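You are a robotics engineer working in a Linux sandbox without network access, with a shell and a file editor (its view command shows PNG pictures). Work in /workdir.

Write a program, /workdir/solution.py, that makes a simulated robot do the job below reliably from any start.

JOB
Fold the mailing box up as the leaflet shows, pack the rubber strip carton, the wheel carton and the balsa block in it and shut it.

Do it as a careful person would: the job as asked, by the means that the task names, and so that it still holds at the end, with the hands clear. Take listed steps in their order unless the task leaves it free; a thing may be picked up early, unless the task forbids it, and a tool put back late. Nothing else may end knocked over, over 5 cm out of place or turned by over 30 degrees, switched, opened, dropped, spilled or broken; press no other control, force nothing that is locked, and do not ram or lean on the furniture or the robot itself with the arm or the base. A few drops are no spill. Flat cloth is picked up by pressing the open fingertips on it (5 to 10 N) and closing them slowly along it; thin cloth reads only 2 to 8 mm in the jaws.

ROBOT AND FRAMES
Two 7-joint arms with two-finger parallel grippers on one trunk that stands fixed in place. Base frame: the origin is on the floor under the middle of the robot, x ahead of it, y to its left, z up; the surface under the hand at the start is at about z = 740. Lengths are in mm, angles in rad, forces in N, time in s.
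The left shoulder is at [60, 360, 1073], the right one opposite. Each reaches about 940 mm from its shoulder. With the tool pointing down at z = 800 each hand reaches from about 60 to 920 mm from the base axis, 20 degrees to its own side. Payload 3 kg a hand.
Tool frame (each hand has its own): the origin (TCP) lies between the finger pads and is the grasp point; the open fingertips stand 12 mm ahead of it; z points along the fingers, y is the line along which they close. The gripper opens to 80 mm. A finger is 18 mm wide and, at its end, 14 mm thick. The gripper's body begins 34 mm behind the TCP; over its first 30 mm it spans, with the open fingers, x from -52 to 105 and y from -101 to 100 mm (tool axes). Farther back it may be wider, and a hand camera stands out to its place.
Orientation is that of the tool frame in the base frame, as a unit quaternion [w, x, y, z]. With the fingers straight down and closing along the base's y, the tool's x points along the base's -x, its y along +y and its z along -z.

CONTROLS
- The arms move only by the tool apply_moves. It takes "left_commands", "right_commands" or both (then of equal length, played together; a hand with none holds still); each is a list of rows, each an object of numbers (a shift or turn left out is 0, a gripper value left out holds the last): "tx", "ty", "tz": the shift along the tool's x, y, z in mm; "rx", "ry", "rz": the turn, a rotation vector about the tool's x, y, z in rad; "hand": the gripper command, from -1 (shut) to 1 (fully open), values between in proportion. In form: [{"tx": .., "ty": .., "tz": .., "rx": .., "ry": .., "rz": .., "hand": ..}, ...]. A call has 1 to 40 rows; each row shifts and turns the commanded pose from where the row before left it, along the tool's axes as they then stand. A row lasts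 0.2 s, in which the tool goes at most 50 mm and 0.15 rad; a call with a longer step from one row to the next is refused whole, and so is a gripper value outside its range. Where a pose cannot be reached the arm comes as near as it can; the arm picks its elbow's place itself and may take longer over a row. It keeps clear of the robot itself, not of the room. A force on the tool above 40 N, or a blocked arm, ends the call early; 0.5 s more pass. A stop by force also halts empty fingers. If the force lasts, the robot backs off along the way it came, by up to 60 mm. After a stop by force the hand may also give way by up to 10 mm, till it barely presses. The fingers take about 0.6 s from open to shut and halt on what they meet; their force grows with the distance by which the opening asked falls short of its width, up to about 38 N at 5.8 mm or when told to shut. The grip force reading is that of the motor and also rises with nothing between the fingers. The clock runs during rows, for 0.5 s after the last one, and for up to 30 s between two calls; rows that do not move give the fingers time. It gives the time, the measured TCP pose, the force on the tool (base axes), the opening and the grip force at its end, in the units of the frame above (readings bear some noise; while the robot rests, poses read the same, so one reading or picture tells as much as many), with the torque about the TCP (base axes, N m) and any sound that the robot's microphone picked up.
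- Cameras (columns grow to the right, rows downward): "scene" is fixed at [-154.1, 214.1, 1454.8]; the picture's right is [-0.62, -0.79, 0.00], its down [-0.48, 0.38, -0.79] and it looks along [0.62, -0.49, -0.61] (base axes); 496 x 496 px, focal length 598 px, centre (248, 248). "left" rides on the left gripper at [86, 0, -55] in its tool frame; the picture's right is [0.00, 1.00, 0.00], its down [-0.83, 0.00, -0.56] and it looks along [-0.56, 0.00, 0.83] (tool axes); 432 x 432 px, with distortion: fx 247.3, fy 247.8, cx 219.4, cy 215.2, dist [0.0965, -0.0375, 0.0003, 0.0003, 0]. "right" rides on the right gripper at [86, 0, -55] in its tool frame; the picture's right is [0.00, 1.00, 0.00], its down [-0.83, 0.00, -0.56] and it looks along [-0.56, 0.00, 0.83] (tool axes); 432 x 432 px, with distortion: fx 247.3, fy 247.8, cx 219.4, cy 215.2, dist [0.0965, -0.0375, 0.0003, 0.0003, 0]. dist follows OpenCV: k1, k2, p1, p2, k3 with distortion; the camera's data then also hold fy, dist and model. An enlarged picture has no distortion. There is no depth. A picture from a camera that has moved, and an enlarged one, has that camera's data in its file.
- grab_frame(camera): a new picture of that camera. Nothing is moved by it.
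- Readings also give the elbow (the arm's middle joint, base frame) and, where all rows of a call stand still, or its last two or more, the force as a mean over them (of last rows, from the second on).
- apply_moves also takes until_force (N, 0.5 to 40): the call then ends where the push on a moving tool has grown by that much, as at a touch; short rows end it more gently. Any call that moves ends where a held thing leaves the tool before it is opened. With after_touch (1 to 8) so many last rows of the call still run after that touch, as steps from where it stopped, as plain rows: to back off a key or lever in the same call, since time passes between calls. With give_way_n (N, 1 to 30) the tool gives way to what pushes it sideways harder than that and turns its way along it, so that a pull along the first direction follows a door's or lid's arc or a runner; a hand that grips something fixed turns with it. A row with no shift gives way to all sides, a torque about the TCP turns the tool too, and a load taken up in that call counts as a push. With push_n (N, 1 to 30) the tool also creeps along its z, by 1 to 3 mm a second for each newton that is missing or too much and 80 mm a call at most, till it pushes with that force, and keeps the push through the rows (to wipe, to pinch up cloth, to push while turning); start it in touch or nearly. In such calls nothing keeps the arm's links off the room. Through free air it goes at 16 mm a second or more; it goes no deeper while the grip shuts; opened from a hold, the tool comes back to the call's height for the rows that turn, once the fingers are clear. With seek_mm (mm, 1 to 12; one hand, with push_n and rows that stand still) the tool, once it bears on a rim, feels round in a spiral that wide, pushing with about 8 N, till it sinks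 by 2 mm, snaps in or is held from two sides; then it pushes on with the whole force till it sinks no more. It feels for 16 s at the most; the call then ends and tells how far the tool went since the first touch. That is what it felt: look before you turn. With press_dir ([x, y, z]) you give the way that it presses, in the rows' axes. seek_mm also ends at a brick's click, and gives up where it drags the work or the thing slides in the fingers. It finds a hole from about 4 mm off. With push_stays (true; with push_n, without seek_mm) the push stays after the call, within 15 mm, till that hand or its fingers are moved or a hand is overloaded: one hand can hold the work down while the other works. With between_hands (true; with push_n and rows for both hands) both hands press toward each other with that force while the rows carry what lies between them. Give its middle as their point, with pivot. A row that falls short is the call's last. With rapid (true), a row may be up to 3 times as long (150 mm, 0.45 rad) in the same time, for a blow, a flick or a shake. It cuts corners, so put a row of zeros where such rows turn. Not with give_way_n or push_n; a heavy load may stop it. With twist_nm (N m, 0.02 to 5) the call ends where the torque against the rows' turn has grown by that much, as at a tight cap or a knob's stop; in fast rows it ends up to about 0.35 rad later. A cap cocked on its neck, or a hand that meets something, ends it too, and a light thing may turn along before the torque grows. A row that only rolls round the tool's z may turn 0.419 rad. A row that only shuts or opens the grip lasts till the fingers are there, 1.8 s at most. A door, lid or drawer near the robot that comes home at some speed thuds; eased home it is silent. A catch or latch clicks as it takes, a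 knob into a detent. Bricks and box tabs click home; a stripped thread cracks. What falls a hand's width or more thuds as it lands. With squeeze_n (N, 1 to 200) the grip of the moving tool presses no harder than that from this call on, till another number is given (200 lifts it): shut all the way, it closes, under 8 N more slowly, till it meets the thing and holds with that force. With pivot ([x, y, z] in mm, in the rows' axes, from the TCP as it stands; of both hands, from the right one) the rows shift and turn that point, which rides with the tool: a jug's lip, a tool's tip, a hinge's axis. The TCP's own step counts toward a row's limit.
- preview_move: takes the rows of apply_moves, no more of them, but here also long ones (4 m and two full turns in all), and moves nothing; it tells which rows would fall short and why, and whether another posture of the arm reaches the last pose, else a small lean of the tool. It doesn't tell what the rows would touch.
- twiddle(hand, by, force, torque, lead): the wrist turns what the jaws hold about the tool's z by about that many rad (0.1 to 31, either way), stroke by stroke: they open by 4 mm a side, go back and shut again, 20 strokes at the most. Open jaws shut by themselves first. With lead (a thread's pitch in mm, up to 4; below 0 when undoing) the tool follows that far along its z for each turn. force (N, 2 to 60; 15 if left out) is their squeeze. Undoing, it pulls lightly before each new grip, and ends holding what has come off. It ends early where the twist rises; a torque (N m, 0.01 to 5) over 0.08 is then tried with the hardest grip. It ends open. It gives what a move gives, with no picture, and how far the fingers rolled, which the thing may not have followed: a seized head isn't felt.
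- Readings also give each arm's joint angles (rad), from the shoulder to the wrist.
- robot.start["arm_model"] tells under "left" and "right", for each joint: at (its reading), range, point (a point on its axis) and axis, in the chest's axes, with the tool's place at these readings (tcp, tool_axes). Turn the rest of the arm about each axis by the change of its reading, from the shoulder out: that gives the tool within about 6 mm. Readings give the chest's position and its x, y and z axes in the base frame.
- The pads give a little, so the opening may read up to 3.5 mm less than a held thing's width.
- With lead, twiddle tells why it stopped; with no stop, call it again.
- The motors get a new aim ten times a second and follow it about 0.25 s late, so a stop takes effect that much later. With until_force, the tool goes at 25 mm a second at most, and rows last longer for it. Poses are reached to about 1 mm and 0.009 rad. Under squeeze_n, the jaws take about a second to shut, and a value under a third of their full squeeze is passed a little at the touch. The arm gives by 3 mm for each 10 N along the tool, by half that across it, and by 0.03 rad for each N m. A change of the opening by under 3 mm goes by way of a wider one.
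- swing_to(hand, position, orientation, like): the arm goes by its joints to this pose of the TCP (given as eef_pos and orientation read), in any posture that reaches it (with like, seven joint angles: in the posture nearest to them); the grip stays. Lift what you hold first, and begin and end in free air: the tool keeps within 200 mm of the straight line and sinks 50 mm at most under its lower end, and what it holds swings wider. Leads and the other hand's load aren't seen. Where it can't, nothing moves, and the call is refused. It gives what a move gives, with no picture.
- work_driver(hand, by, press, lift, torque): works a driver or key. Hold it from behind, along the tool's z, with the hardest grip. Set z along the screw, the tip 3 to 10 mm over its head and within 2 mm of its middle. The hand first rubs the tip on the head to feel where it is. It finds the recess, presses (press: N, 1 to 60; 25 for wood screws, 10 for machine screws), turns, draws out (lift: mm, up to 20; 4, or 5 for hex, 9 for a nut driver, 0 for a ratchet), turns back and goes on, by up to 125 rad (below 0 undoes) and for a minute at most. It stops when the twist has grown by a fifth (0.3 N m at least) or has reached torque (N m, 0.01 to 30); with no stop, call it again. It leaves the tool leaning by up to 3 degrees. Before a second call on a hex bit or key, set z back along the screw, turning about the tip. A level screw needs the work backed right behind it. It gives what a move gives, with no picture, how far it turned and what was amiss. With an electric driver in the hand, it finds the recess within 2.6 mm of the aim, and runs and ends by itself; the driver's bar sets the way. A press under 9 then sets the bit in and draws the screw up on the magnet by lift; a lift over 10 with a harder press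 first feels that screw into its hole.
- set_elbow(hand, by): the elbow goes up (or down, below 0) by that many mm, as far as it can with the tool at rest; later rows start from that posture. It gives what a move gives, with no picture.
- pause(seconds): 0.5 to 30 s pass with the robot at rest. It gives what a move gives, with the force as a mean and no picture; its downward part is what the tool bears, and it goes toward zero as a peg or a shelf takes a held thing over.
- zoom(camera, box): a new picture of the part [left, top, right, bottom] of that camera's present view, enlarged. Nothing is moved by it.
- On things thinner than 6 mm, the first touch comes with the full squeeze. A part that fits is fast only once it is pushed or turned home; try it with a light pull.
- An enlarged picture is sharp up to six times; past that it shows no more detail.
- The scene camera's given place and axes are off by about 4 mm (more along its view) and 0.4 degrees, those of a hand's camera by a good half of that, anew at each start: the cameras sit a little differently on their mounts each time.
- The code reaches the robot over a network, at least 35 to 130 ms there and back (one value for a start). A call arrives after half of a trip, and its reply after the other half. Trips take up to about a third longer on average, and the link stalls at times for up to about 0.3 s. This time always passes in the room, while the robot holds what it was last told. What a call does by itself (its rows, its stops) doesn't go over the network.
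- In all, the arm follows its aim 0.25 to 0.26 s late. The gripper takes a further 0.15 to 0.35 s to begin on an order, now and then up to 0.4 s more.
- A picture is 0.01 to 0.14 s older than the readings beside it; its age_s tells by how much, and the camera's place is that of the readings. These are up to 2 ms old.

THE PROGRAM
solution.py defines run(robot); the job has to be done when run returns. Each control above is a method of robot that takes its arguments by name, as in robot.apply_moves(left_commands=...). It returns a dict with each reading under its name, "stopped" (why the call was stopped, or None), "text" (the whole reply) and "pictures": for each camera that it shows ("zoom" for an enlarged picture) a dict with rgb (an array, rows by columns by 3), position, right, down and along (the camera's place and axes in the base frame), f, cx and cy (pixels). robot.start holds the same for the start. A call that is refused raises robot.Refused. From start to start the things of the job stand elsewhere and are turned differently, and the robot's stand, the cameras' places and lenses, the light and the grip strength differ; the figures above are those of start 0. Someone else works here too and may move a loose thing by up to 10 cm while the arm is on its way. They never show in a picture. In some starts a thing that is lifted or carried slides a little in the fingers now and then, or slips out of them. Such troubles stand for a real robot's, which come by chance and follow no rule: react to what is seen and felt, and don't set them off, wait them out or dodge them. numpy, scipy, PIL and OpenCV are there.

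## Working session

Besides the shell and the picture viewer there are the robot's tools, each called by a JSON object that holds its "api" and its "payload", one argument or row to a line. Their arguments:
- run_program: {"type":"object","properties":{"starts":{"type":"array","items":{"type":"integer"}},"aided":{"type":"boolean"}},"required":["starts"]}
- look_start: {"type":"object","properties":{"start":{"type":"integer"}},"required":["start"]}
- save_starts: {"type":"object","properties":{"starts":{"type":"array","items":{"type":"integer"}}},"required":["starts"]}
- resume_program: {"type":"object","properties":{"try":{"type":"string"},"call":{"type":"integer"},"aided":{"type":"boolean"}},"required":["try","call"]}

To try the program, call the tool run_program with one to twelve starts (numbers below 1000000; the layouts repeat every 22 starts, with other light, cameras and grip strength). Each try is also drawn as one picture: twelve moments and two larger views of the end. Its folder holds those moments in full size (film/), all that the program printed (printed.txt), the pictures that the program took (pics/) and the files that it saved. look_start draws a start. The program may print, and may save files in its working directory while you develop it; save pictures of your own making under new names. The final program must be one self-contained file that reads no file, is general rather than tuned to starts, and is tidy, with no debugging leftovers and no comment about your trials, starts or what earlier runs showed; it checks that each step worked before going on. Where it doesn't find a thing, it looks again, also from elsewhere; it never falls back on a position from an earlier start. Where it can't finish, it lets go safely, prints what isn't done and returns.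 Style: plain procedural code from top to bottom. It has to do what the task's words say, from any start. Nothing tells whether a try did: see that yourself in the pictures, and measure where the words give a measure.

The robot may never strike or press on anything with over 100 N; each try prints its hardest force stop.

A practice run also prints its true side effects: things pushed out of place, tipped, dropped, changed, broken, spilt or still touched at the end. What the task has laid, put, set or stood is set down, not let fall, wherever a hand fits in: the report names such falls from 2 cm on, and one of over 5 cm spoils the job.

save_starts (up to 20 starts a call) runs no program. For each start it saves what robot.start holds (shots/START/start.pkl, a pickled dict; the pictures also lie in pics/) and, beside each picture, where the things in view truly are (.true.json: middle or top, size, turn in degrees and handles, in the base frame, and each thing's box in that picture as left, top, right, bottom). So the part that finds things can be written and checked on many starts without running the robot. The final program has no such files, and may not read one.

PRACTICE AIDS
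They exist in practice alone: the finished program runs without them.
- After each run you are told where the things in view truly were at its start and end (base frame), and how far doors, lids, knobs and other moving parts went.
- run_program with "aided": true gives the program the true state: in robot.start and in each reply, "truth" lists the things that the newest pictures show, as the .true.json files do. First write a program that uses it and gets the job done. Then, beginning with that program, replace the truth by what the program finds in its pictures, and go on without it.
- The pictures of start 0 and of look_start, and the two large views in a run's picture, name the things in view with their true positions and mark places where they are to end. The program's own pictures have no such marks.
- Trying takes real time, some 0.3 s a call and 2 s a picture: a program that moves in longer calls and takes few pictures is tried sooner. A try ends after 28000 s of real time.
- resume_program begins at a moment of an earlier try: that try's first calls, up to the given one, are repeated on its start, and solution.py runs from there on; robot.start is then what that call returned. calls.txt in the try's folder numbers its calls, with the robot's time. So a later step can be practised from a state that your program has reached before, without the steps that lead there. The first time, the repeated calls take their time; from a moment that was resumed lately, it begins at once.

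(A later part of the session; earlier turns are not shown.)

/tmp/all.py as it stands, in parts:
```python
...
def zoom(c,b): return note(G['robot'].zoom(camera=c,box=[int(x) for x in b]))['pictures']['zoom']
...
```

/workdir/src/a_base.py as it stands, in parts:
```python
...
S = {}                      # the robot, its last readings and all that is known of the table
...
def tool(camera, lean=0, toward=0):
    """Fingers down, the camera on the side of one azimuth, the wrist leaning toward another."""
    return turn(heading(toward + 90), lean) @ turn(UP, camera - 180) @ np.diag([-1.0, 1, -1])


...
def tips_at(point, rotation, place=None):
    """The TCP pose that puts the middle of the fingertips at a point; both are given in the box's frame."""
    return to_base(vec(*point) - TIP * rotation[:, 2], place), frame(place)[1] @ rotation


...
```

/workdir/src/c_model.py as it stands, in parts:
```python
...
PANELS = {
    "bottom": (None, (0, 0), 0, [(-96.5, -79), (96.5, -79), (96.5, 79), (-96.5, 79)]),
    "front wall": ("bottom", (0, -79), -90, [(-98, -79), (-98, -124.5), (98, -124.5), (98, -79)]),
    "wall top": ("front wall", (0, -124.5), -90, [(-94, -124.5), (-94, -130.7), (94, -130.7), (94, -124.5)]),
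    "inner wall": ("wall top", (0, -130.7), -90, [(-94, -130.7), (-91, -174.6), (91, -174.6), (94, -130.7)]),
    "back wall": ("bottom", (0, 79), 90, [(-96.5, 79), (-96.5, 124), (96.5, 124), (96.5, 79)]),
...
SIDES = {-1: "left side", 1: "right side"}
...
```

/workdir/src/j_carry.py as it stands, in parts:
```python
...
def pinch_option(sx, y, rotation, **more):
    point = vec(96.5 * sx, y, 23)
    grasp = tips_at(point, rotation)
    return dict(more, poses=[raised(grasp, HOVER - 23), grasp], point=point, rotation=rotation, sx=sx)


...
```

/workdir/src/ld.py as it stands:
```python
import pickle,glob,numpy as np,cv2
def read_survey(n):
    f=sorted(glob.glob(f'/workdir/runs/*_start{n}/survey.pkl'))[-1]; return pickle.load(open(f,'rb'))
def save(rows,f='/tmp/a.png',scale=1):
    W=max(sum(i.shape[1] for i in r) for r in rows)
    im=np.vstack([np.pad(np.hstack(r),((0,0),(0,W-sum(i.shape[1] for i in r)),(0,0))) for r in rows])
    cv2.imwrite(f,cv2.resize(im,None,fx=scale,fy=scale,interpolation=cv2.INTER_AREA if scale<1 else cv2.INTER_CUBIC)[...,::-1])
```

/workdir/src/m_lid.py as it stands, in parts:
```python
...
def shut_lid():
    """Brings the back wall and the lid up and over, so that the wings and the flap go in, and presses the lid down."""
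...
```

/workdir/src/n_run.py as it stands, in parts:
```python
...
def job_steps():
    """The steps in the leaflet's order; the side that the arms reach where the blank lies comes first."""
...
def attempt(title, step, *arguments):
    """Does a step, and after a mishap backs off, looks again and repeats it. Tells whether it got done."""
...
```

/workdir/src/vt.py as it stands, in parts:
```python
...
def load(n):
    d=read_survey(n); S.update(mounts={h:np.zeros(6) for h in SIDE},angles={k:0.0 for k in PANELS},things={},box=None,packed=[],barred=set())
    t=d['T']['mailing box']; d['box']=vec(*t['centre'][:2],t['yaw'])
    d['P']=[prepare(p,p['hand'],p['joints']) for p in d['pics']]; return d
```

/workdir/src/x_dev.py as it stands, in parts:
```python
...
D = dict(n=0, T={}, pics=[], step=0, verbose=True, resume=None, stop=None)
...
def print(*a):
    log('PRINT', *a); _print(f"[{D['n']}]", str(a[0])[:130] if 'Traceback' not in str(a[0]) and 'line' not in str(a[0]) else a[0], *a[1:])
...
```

View /workdir/start0/pics/000_scene.png

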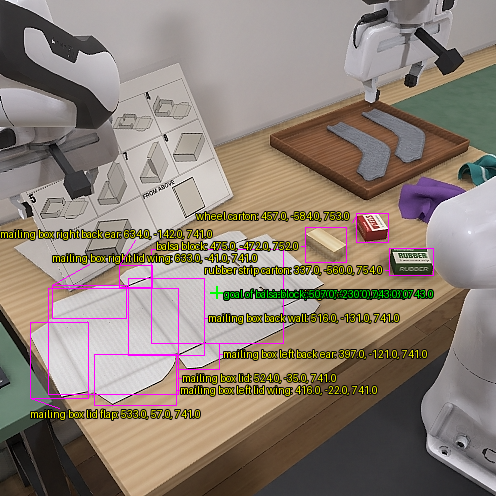

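```bash
cd /workdir; ls pics dev runs/003_start16 runs/003_start16/pics | head -80; python3 -c "
import pickle
st=pickle.load(open('/workdir/runs/048_start13/state12.pkl','rb')); print(st['n'],st['done'],st['S'].keys(),st['S']['angles'],st['S']['box'])
for k,v in st['T'].items(): print(k,v)
"; sed -n 300,312p runs/048_start13/calls.txt | cut -c1-150
```

```text
dev:
arm.py
body.py
e1.py
e10.py
e11.py
e12.py
e13.py
e14.py
e15.py
e16.py
e17.py
e18.py
e2.py
e3.py
e4.py
e5.py
e6.py
e7.py
e8.py
e9.py
kin.py
lib0.py
lib1.py
mk
mont.py
p
plan.py
truths.py

pics:

runs/003_start16:
calls.txt
film
film.png
pics
printed.txt
solution.py

runs/003_start16/pics:
000_left.json
000_left.png
000_right.json
000_right.png
000_scene.json
000_scene.png
001_zoom.json
001_zoom.png
002_zoom.json
002_zoom.png
003_zoom.json
003_zoom.png
004_zoom.json
004_zoom.png
005_zoom.json
005_zoom.png
006_zoom.json
006_zoom.png
007_zoom.json
007_zoom.png
008_zoom.json
008_zoom.png
009_zoom.json
009_zoom.png
010_zoom.json
010_zoom.png
011_zoom.json
011_zoom.png
012_zoom.json
012_zoom.png
013_zoom.json
013_zoom.png
307 ['find the box and the things', 'fold up the left side', 'fold up the right side', 'fold in the left front ear', 'fold in the right front ear', 'fold in the left back ear', 'fold in the right back ear', 'roll in the front wall', 'pack the rubber strip carton', 'pack the wheel carton', 'pack the balsa block', 'crease the left wing'] dict_keys(['clicks', 'box', 'things', 'packed', 'angles', 'mounts', 'clutter', 'aim', 'failures', 'fit', 'score', 'table']) {'bottom': 0.0, 'front wall': 89.0, 'wall top': 87.0, 'inner wall': 94.0, 'back wall': 0.0, 'lid': 0.0, 'flap': 0.0, 'left side': 89.0, 'left wing': np.float64(89.0), 'left front ear': 89.0, 'left back ear': np.float64(92.0), 'right side': 89.0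, 'right wing': 0.0, 'right front ear': 89.0, 'right back ear': np.float64(91.0)} [564.50348391 113.98571401  20.01084835]
mailing box {'name': 'mailing box', 'centre': [564.0, 114.0, 741.0], 'size': [193.0, 158.0, 3.0], 'yaw': 20.0, 'tilt': 0, 'foot_top_z': [740.0, 743.0]}
rubber strip carton {'name': 'rubber strip carton', 'centre': [515.0, 132.0, 757.0], 'size': [70.0, 45.0, 28.0], 'yaw': -153.0, 'tilt': 0, 'foot_top_z': [743.0, 771.0]}
mailing box inside {'name': 'mailing box inside', 'top': [564.0, 116.0, 743.0], 'size': [166.0, 121.0], 'yaw': 20.0}
wheel carton {'name': 'wheel carton', 'centre': [589.0, 160.0, 756.0], 'size': [55.0, 45.0, 26.0], 'yaw': 13.0, 'tilt': 0, 'foot_top_z': [743.0, 769.0]}
balsa block {'name': 'balsa block', 'centre': [570.0, 94.0, 755.0], 'size': [75.0, 35.0, 25.0], 'yaw': 21.0, 'tilt': 0, 'foot_top_z': [743.0, 768.0]}
box leaflet {'name': 'box leaflet', 'centre': [759.0, 470.0, 873.0], 'size': [420.0, 193.0, 265.0], 'yaw': -50.0, 'tilt': 0, 'foot_top_z': [740.0, 1005.0]}
mailing box right side {'name': 'mailing box right side', 'centre': [655.0, 148.0, 764.0], 'moves': 'turns', 'axis': [0.34, -0.94, 0.0], 'pivot': [655.0, 148.0, 741.0], 'now': 90.1, 'shut_open': [90.0, 0.0]}
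mailing box right front ear {'name': 'mailing box right front ear', 'centre': [654.0, 67.0, 764.0], 'handles': [[633.0, 59.0, 760.0]], 'moves': 'turns', 'axis': [0.0, 0.0, -1.0], 'pivot': [681.0, 77.0, 765.0], 'now': 89.6, 'shut_open': [90.0, 0.0]}
mailing box right back ear {'name': 'mailing box right back ear', 'centre': [604.0, 211.0, 764.0], 'handles': [[586.0, 205.0, 760.0]], 'moves': 'turns', 'axis': [0.0, 0.0, 1.0], 'pivot': [629.0, 219.0, 765.0], 'now': 87.9, 'shut_open': [90.0, 0.0]}
mailing box front wall {'name': 'mailing box front wall', 'centre': [592.0, 40.0, 764.0], 'moves': 'turns', 'axis': [-0.94, -0.34, 0.0], 'pivot': [591.0, 40.0, 741.0], 'now': 89.4, 'shut_open': [90.0, 0.0]}
mailing box back wall {'name': 'mailing box back wall', 'centre': [529.0, 210.0, 741.0], 'moves': 'turns', 'axis': [0.94, 0.34, 0.0], 'pivot': [537.0, 189.0, 741.0], 'now': 0.0, 'shut_open': [90.0, 0.0]}
mailing box wall top {'name': 'mailing box wall top', 'centre': [590.0, 43.0, 787.0], 'moves': 'turns', 'axis': [-0.94, -0.34, 0.0], 'pivot': [592.0, 40.0, 786.0], 'now': 83.0, 'shut_open': [90.0, 0.0]}
mailing box inner wall {'name': 'mailing box inner wall', 'centre': [589.0, 47.0, 765.0], 'handles': [[589.0, 47.0, 751.0]], 'moves': 'turns', 'axis': [-0.94, -0.34, 0.0], 'pivot': [589.0, 46.0, 787.0], 'now': 96.0, 'shut_open': [90.0, 0.0]}
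mailing box right lid wing {'name': 'mailing box right lid wing', 'centre': [597.0, 341.0, 742.0], 'handles': [[605.0, 354.0, 742.0]], 'moves': 'turns', 'axis': [0.34, -0.94, 0.0], 'pivot': [582.0, 332.0, 741.0], 'now': 0.3, 'shut_open': [90.0, 0.0]}
mailing box lid {'name': 'mailing box lid', 'centre': [496.0, 301.0, 741.0], 'moves': 'turns', 'axis': [0.94, 0.34, 0.0], 'pivot': [521.0, 231.0, 742.0], 'now': -0.0, 'shut_open': [90.0, 0.0]}
mailing box left side {'name': 'mailing box left side', 'centre': [473.0, 81.0, 764.0], 'moves': 'turns', 'axis': [-0.34, 0.94, 0.0], 'pivot': [474.0, 81.0, 741.0], 'now': 88.8, 'shut_open': [90.0, 0.0]}
mailing box left front ear {'name': 'mailing box left front ear', 'centre': [526.0, 20.0, 765.0], 'handles': [[547.0, 27.0, 756.0]], 'moves': 'turns', 'axis': [-0.02, -0.01, 1.0], 'pivot': [499.0, 10.0, 765.0], 'now': 89.6, 'shut_open': [90.0, 0.0]}
mailing box left back ear {'name': 'mailing box left back ear', 'centre': [471.0, 160.0, 764.0], 'handles': [[489.0, 167.0, 756.0]], 'moves': 'turns', 'axis': [0.02, 0.01, -1.0], 'pivot': [447.0, 152.0, 765.0], 'now': 90.7, 'shut_open': [90.0, 0.0]}
mailing box left lid wing {'name': 'mailing box left lid wing', 'centre': [408.0, 271.0, 759.0], 'handles': [[405.0, 281.0, 770.0]], 'moves': 'turns', 'axis': [-0.34, 0.94, 0.0], 'pivot': [409.0, 269.0, 741.0], 'now': 89.0, 'shut_open': [90.0, 0.0]}
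mailing box lid flap {'name': 'mailing box lid flap', 'centre': [464.0, 387.0, 742.0], 'handles': [[460.0, 397.0, 742.0]], 'moves': 'turns', 'axis': [0.94, 0.34, 0.0], 'pivot': [470.0, 370.0, 741.0], 'now': 0.3, 'shut_open': [90.0, 0.0]}
tail fin {'name': 'tail fin', 'centre': [444.0, 676.0, 770.0], 'size': [3.0, 35.0, 51.0], 'yaw': -45.0, 'tilt': 2, 'foot_top_z': [745.0, 796.0]}
wing strut {'name': 'wing strut', 'centre': [415.0, 698.0, 775.0], 'size': [3.0, 23.0, 60.0], 'yaw': -45.0, 'tilt': 0, 'foot_top_z': [745.0, 805.0]}
propeller unit {'name': 'propeller unit', 'centre': [326.0, 609.0, 771.0], 'size': [96.0, 48.0, 22.0], 'yaw': -45.0, 'tilt': 0, 'foot_top_z': [760.0, 782.0]}
thumb nut {'name': 'thumb nut', 'centre': [391.0, 634.0, 751.0], 'size': [20.0, 20.0, 13.0], 'yaw': 135.0, 'tilt': 0, 'foot_top_z': [745.0, 758.0]}
wing pylon {'name': 'wing pylon', 'centre': [351.0, 674.0, 756.0], 'size': [12.0, 34.0, 22.0], 'yaw': -45.0, 'tilt': 0, 'foot_top_z': [745.0, 767.0]}
fuselage {'name': 'fuselage', 'centre': [278.0, 773.0, 797.0], 'size': [70.0, 193.0, 101.0], 'yaw': -45.0, 'tilt': 0, 'foot_top_z': [747.0, 848.0]}
polishing cloth {'name': 'polishing cloth', 'centre': [887.0, -189.0, 754.0], 'corners': [[756.0, -217.0, 755.0], [844.0, -274.0, 744.0], [1013.0, -142.0, 756.0], [866.0, -86.0, 741.0]], 'top_z': 784.0, 'own_corners': [[756.0, -217.0, 755.0], [836.0, -259.0, 741.0], [983.0, -123.0, 741.0], [866.0, -86.0, 741.0]], 'lies_open': 0.38}
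grey sock {'name': 'grey sock', 'centre': [1139.0, -15.0, 749.0], 'corners': [[1018.0, -57.0, 750.0], [1282.0, 36.0, 750.0], [1242.0, 76.0, 752.0], [994.0, -17.0, 750.0]], 'top_z': 757.0, 'own_corners': [[993.0, -21.0, 750.0], [1151.0, -80.0, 750.0], [1282.0, 36.0, 750.0], [1242.0, 76.0, 752.0]], 'lies_open': 1.0, 'neck': [1111.0, -19.0, 746.0]}
wooden tray {'name': 'wooden tray', 'centre': [1167.0, -28.0, 755.0], 'size': [370.0, 330.0, 30.0], 'yaw': -45.0, 'tilt': 0, 'foot_top_z': [740.0, 770.0]}
300 629.2 s pause
301 630.6 s apply_moves
302 631.9 s apply_moves
303 633.3 s apply_moves
304 637.9 s swing_to
305 640.5 s swing_to
306 642.8 s swing_to
307 642.9 s grab_frame
308 645.9 s swing_to
309 646.0 s grab_frame
310 647.1 s apply_moves
311 648.4 s apply_moves
312 649.6 s apply_moves
```

```bash
cd /workdir; python3 -c "
from PIL import Image
import glob
fs=sorted(glob.glob('runs/003_start16/pics/*zoom.png'))
ims=[Image.open(f).convert('RGB') for f in fs]; print([i.size for i in ims])
W=4; s=400
o=Image.new('RGB',(W*s,((len(ims)+W-1)//W)*s))
for k,i in enumerate(ims): o.paste(i.resize((s,s)),(k%W*s,k//W*s))
o.save('/tmp/a.png')"; cat src/vt.py; cd src; ./lg 048_start13 307 320
```

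```text
[(496, 496), (496, 496), (496, 496), (496, 496), (496, 496), (496, 496), (496, 496), (496, 496), (496, 496), (496, 496), (496, 496), (496, 496), (496, 496)]
from ld import *
ns=globals()
for f in 'a_base b_arm c_model d_plan e_move f_see g_find h_things i_look j_carry k_fold l_pack m_lid n_run'.split():
    try: exec(open(f'/workdir/src/{f}.py').read(),ns)
    except FileNotFoundError: pass
np.set_printoptions(precision=2,suppress=True,linewidth=170)
LAY=sorted(int(f.split('_start')[1].split('/')[0]) for f in glob.glob('/workdir/runs/*/survey.pkl')); LAY=sorted(set(LAY))
def load(n):
    d=read_survey(n); S.update(mounts={h:np.zeros(6) for h in SIDE},angles={k:0.0 for k in PANELS},things={},box=None,packed=[],barred=set())
    t=d['T']['mailing box']; d['box']=vec(*t['centre'][:2],t['yaw'])
    d['P']=[prepare(p,p['hand'],p['joints']) for p in d['pics']]; return d
307 fit True (123, 124) moved [4.7 1.3 0.6] [-0.5 0.2] yaw -0.0
307 angle left wing 89.0 score 0.19 | LS89 RS90 LF90 RF90 LB91 RB88 FW89 WT83 IW96 LW89
307 done crease the left wing cpu 3 LS89 RS90 LF90 RF90 LB91 RB88 FW89 WT83 IW96 LW89 [-0.5 0.2] yaw -0.0
307 ===== 12 crease the right wing
307 CARRY [564.5 114. 20.] [600. 60. 40.]
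307 go l90@-96,10 r-
309 fit True (27, 31) moved [-0.2 -0.3 0.1] [-0.2 0.4] yaw -0.1
310 l [-97. 10.3 73.5] F [0.7 0.1 0.1] w 33.7 | o [-0.4 0.1 -0.5] | LS89 RS90 LF90 RF90 LB91 RB88 FW89 WT83 IW96 LW89 | [-0.2 0.4] yaw -0.1
311 STOP apply_moves stopped in row 3 (left hand): the force on the tool passed its limit at 40 N (the readings are from after the 
311 l [-95. 10.2 30.8] F [0.1 0.7 2.2] w 33.7 | o [-0.3 -0.5 0.3] | LS89 RS90 LF90 RF90 LB91 RB88 FW89 WT83 IW96 LW89 | [-0.2 0.4] yaw -0.1
311 PRINT crease the right wing: the left hand did not get through: stopped in row 3 (left hand): the force on the tool passed its limit at 40 N (the readings are from af
312 l [-95.3 9.7 128.9] F [-0.3 -0.9 -0.4] w 33.7 | o [-0.1 0.1 0.2] | LS89 RS90 LF90 RF90 LB91 RB88 FW89 WT83 IW96 LW89 | [-0.2 0.4] yaw -0.1
312 go l- r-
314 fit True (137, 138) moved [0.5 1.4 0.] [-1.1 -0.7] yaw -0.1
314 CARRY [564.8 115. 20.1] [600. 60. 40.]
314 go l90@-96,10 r-
316 fit True (31, 31) moved [-0.3 -1.2 0.] [-0.4 0.3] yaw -0.1
317 l [-96.8 10.4 72.8] F [-0.5 -0.3 0.9] w 33.7 | o [-1. -0.1 0.] | LS89 RS90 LF90 RF90 LB91 RB88 FW89 WT83 IW96 LW89 | [-0.4 0.3] yaw -0.1
318 STOP apply_moves stopped in row 3 (left hand): the force on the tool passed its limit at 40 N (the readings are from after the 
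318 l [-95.3 10. 30.8] F [0.2 1.8 2.4] w 33.5 | o [-0.1 0.5 0.] | LS89 RS90 LF90 RF90 LB91 RB88 FW89 WT83 IW96 LW89 | [-0.4 0.3] yaw -0.1
318 PRINT crease the right wing: the left hand did not get through: stopped in row 3 (left hand): the force on the tool passed its limit at 40 N (the readings are from af
319 l [-94.7 10.1 129.] F [0.9 -0. -1.5] w 33.9 | o [-0.4 -0.3 -0.3] | LS89 RS90 LF90 RF90 LB91 RB88 FW89 WT83 IW96 LW89 | [-0.4 0.3] yaw -0.1
319 go l- r-
```

View /tmp/a.png

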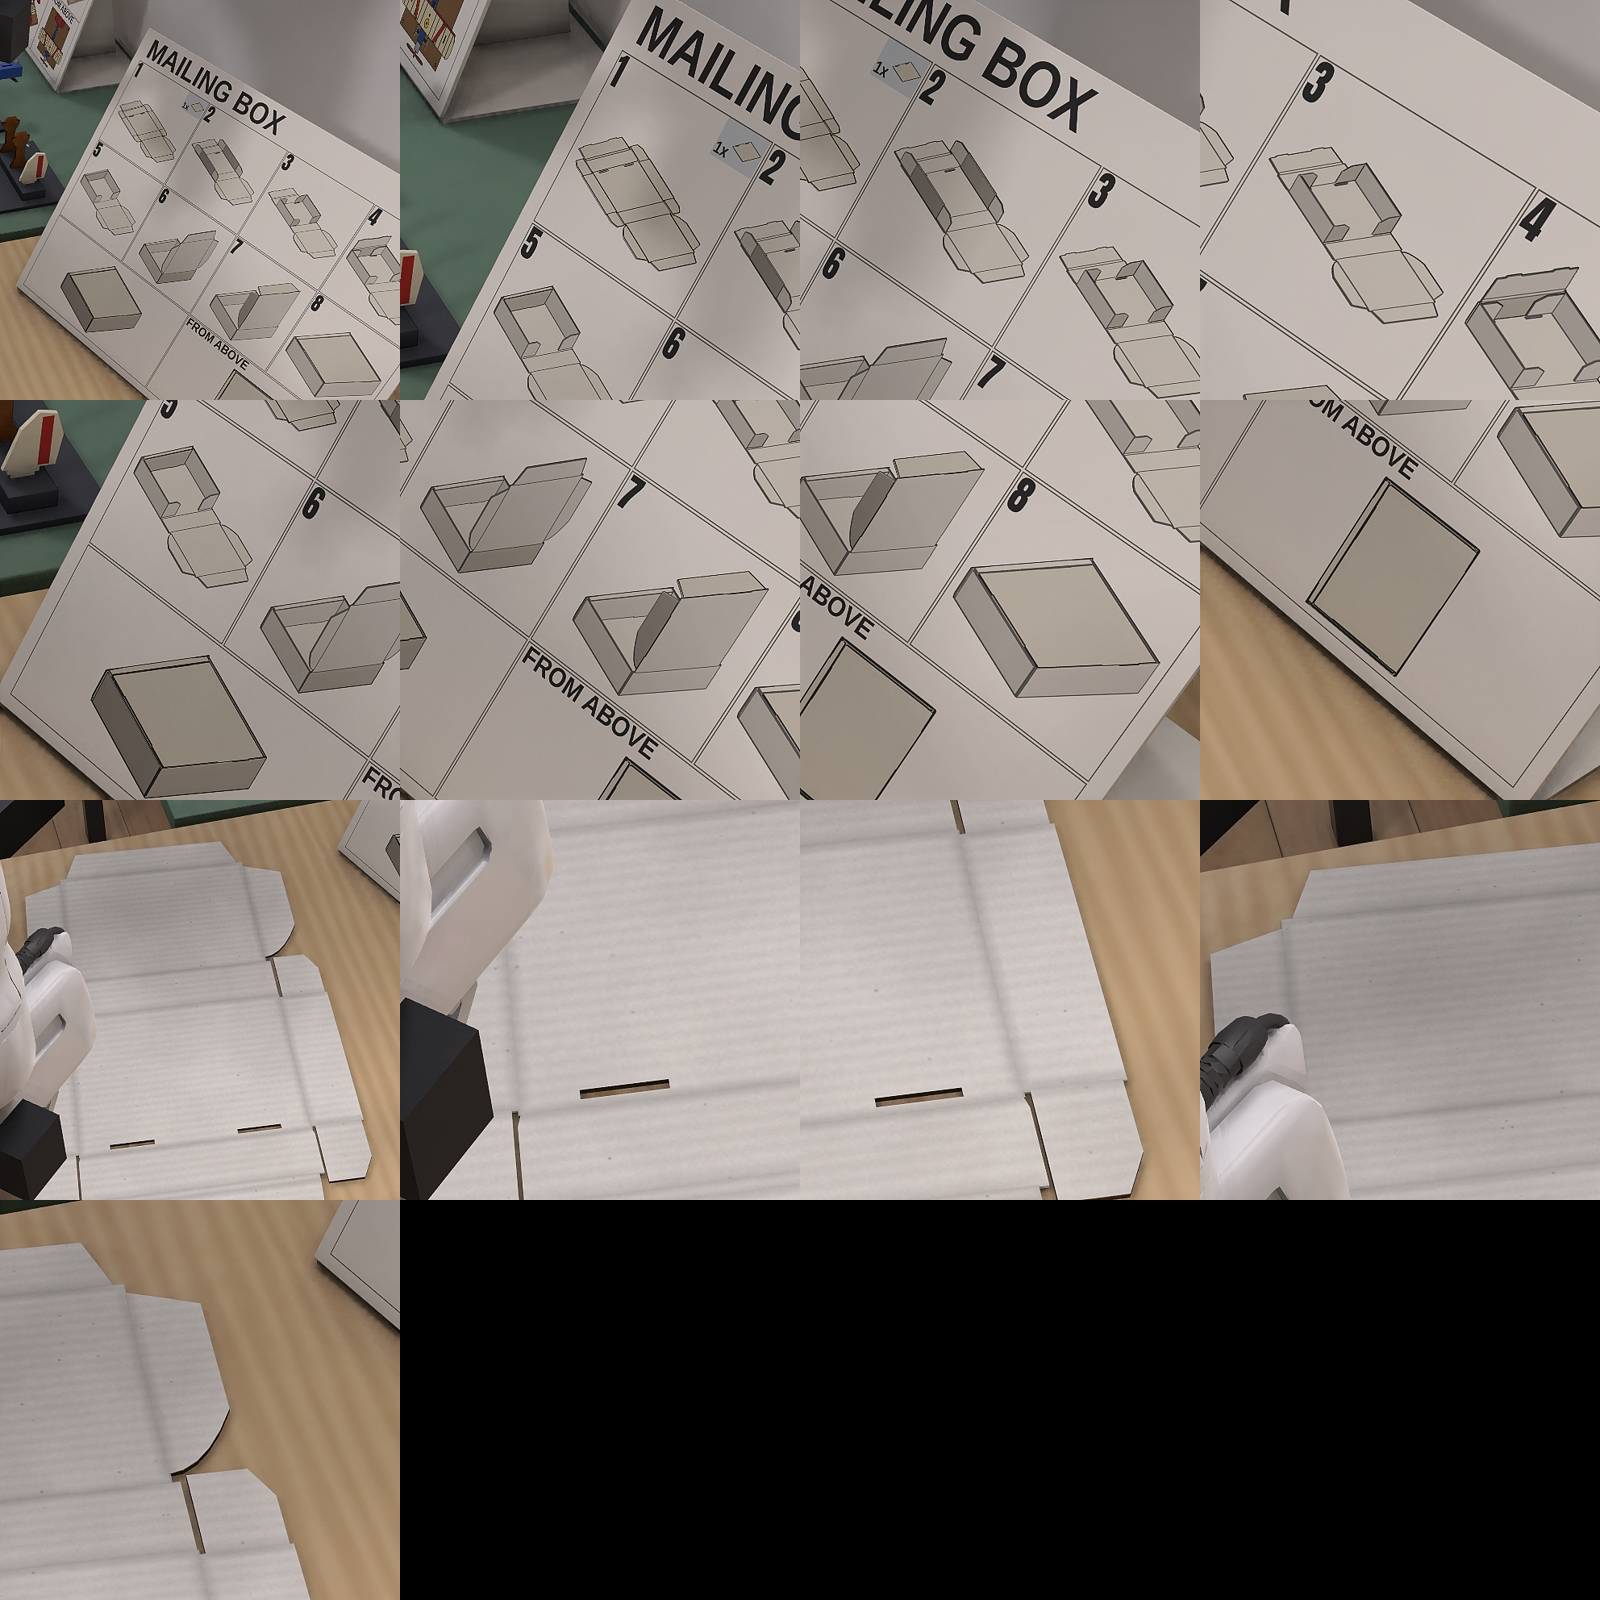

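```bash
cd /workdir/src; cat > /tmp/x1.py <<'E'

def carry_options(place):
    options = []
    for sx in (sx for sx in SIDES if S["angles"][SIDES[sx]] > 60):
        for camera in (90, -90):
            option = pinch_option(sx, -20, tool(camera), spare=list(PANELS))
            option["poses"] += [tips_at(option["point"], option["rotation"], S["box"] + share * (place - S["box"])) for share in (0.5, 1)]
            options.append(option)
    return options
def experiment():
    S['barred']=set()
    steps = [s for s in job_steps() if s[0] not in D['done']]
    while len(steps)>1 and attempt(*steps[0]): steps.pop(0)
    if len(steps)==1:
        try: shut_lid()
        except RuntimeError as e: print(e)
E
./mkd ../runs/048_start13/state12.pkl /tmp/x1.py
```

```text
resume at call 307 after crease the left wing
```

{"api": "resume_program", "payload": {
  "try": "048_start13",
  "call": 307,
  "aided": true
}}

```text
start 13: the program ran to its end; ended at 831 s after 101 calls; force stops 1, the hardest at 40 N; side effects: none; picture: runs/050_start13/film.png
truly, at the start (base frame, mm): mailing box middle [544.0, 217.0, 741.0], turned 75.0 degrees; rubber strip carton middle [865.0, 116.0, 754.0], turned 153.0 degrees; mailing box inside top [543.0, 217.0, 743.0], turned 75.0 degrees; wheel carton middle [782.0, 15.0, 753.0], turned 27.0 degrees; balsa block middle [706.0, -98.0, 752.0], turned 28.0 degrees; box leaflet middle [759.0, 470.0, 873.0], turned -50.0 degrees; mailing box right side middle [575.0, 332.0, 741.0], turned to 0.0 degrees (shut 90.0, open 0.0); mailing box right front ear middle [676.0, 305.0, 741.0], turned to -0.0 degrees (shut 90.0, open 0.0); mailing box right back ear middle [477.0, 358.0, 741.0], turned to 0.0 degrees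 (shut 90.0, open 0.0); mailing box front wall middle [643.0, 191.0, 741.0], turned to -0.0 degrees (shut 90.0, open 0.0); mailing box back wall middle [446.0, 243.0, 741.0], turned to -0.0 degrees (shut 90.0, open 0.0); mailing box wall top middle [668.0, 184.0, 741.0], turned to -0.0 degrees (shut 90.0, open 0.0); mailing box inner wall middle [692.0, 178.0, 741.0], turned to 0.0 degrees (shut 90.0, open 0.0); mailing box right lid wing middle [378.0, 374.0, 741.0], turned to 0.0 degrees (shut 90.0, open 0.0); mailing box lid middle [353.0, 268.0, 741.0], turned to -0.0 degrees (shut 90.0, open 0.0); mailing box left side middle [514.0, 102.0, 741.0], turned to 0.0 degrees (shut 90.0, open 0.0)
truly, at the end (base frame, mm): mailing box middle [603.0, 61.0, 741.0], turned 40.0 degrees; rubber strip carton middle [551.0, 60.0, 757.0], turned -133.0 degrees; wheel carton middle [611.0, 112.0, 756.0], turned 33.0 degrees; balsa block middle [617.0, 46.0, 755.0], turned 41.0 degrees; mailing box wall top middle [652.0, 3.0, 787.0], turned to 83.0 degrees (shut 90.0, open 0.0); mailing box inner wall middle [649.0, 6.0, 765.0], turned to 96.0 degrees (shut 90.0, open 0.0); mailing box front wall middle [654.0, 0.0, 764.0], turned to 89.4 degrees (shut 90.0, open 0.0); mailing box left side middle [529.0, -1.0, 764.0], turned to 89.9 degrees (shut 90.0, open 0.0); mailing box right side middle [677.0, 123.0, 764.0], turned to 89.9 degrees (shut 90.0, open 0.0); mailing box left back ear middle [500.0, 73.0, 764.0], turned to 90.6 degrees (shut 90.0, open 0.0); mailing box right back ear middle [608.0, 165.0, 764.0], turned to 87.8 degrees (shut 90.0, open 0.0); mailing box back wall middle [537.0, 139.0, 743.0], turned to 4.2 degrees (shut 90.0, open 0.0); mailing box lid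 middle [479.0, 209.0, 772.0], turned to 17.4 degrees (shut 90.0, open 0.0); mailing box left lid wing middle [410.0, 146.0, 789.0], turned to 86.1 degrees (shut 90.0, open 0.0); mailing box right lid wing middle [551.0, 264.0, 789.0], turned to 94.4 degrees (shut 90.0, open 0.0); polishing cloth middle [887.0, -189.0, 754.0], its own corners [[756.0, -217.0, 755.0], [836.0, -259.0, 741.0], [983.0, -123.0, 741.0], [866.0, -86.0, 741.0]], 38% lying open
truly, parts that move: mailing box right side turns from 90 (shut) to 0 (open) degrees: 0 at the start, 0 to 136.2 on the way, 89.9 at the end; mailing box right front ear turns from 90 (shut) to 0 (open) degrees: -0 at the start, -3.6 to 148.2 on the way, 89.6 at the end; mailing box right back ear turns from 90 (shut) to 0 (open) degrees: 0 at the start, -3.6 to 157.4 on the way, 87.8 at the end; mailing box front wall turns from 90 (shut) to 0 (open) degrees: -0 at the start, -0.3 to 90.5 on the way, 89.4 at the end; mailing box back wall turns from 90 (shut) to 0 (open) degrees: -0 at the start, -0.2 to 25.1 on the way, 4.2 at the end; mailing box wall top turns from 90 (shut) to 0 (open) degrees: -0 at the start, -0 to 97.9 on the way, 83 at the end; mailing box inner wall turns from 90 (shut) to 0 (open) degrees: 0 at the start, 0 to 108.9 on the way, 96 at the end; mailing box right lid wing turns from 90 (shut) to 0 (open) degrees: 0 at the start, 0 to 158.3 on the way, 94.4 at the end
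[408] nothing firm to press on
t 830.5 LS90 RS90 LF90 RF90 LB91 RB88 FW89 WT83 IW96 BW4 LID17 LW86 RW94 FL100
```

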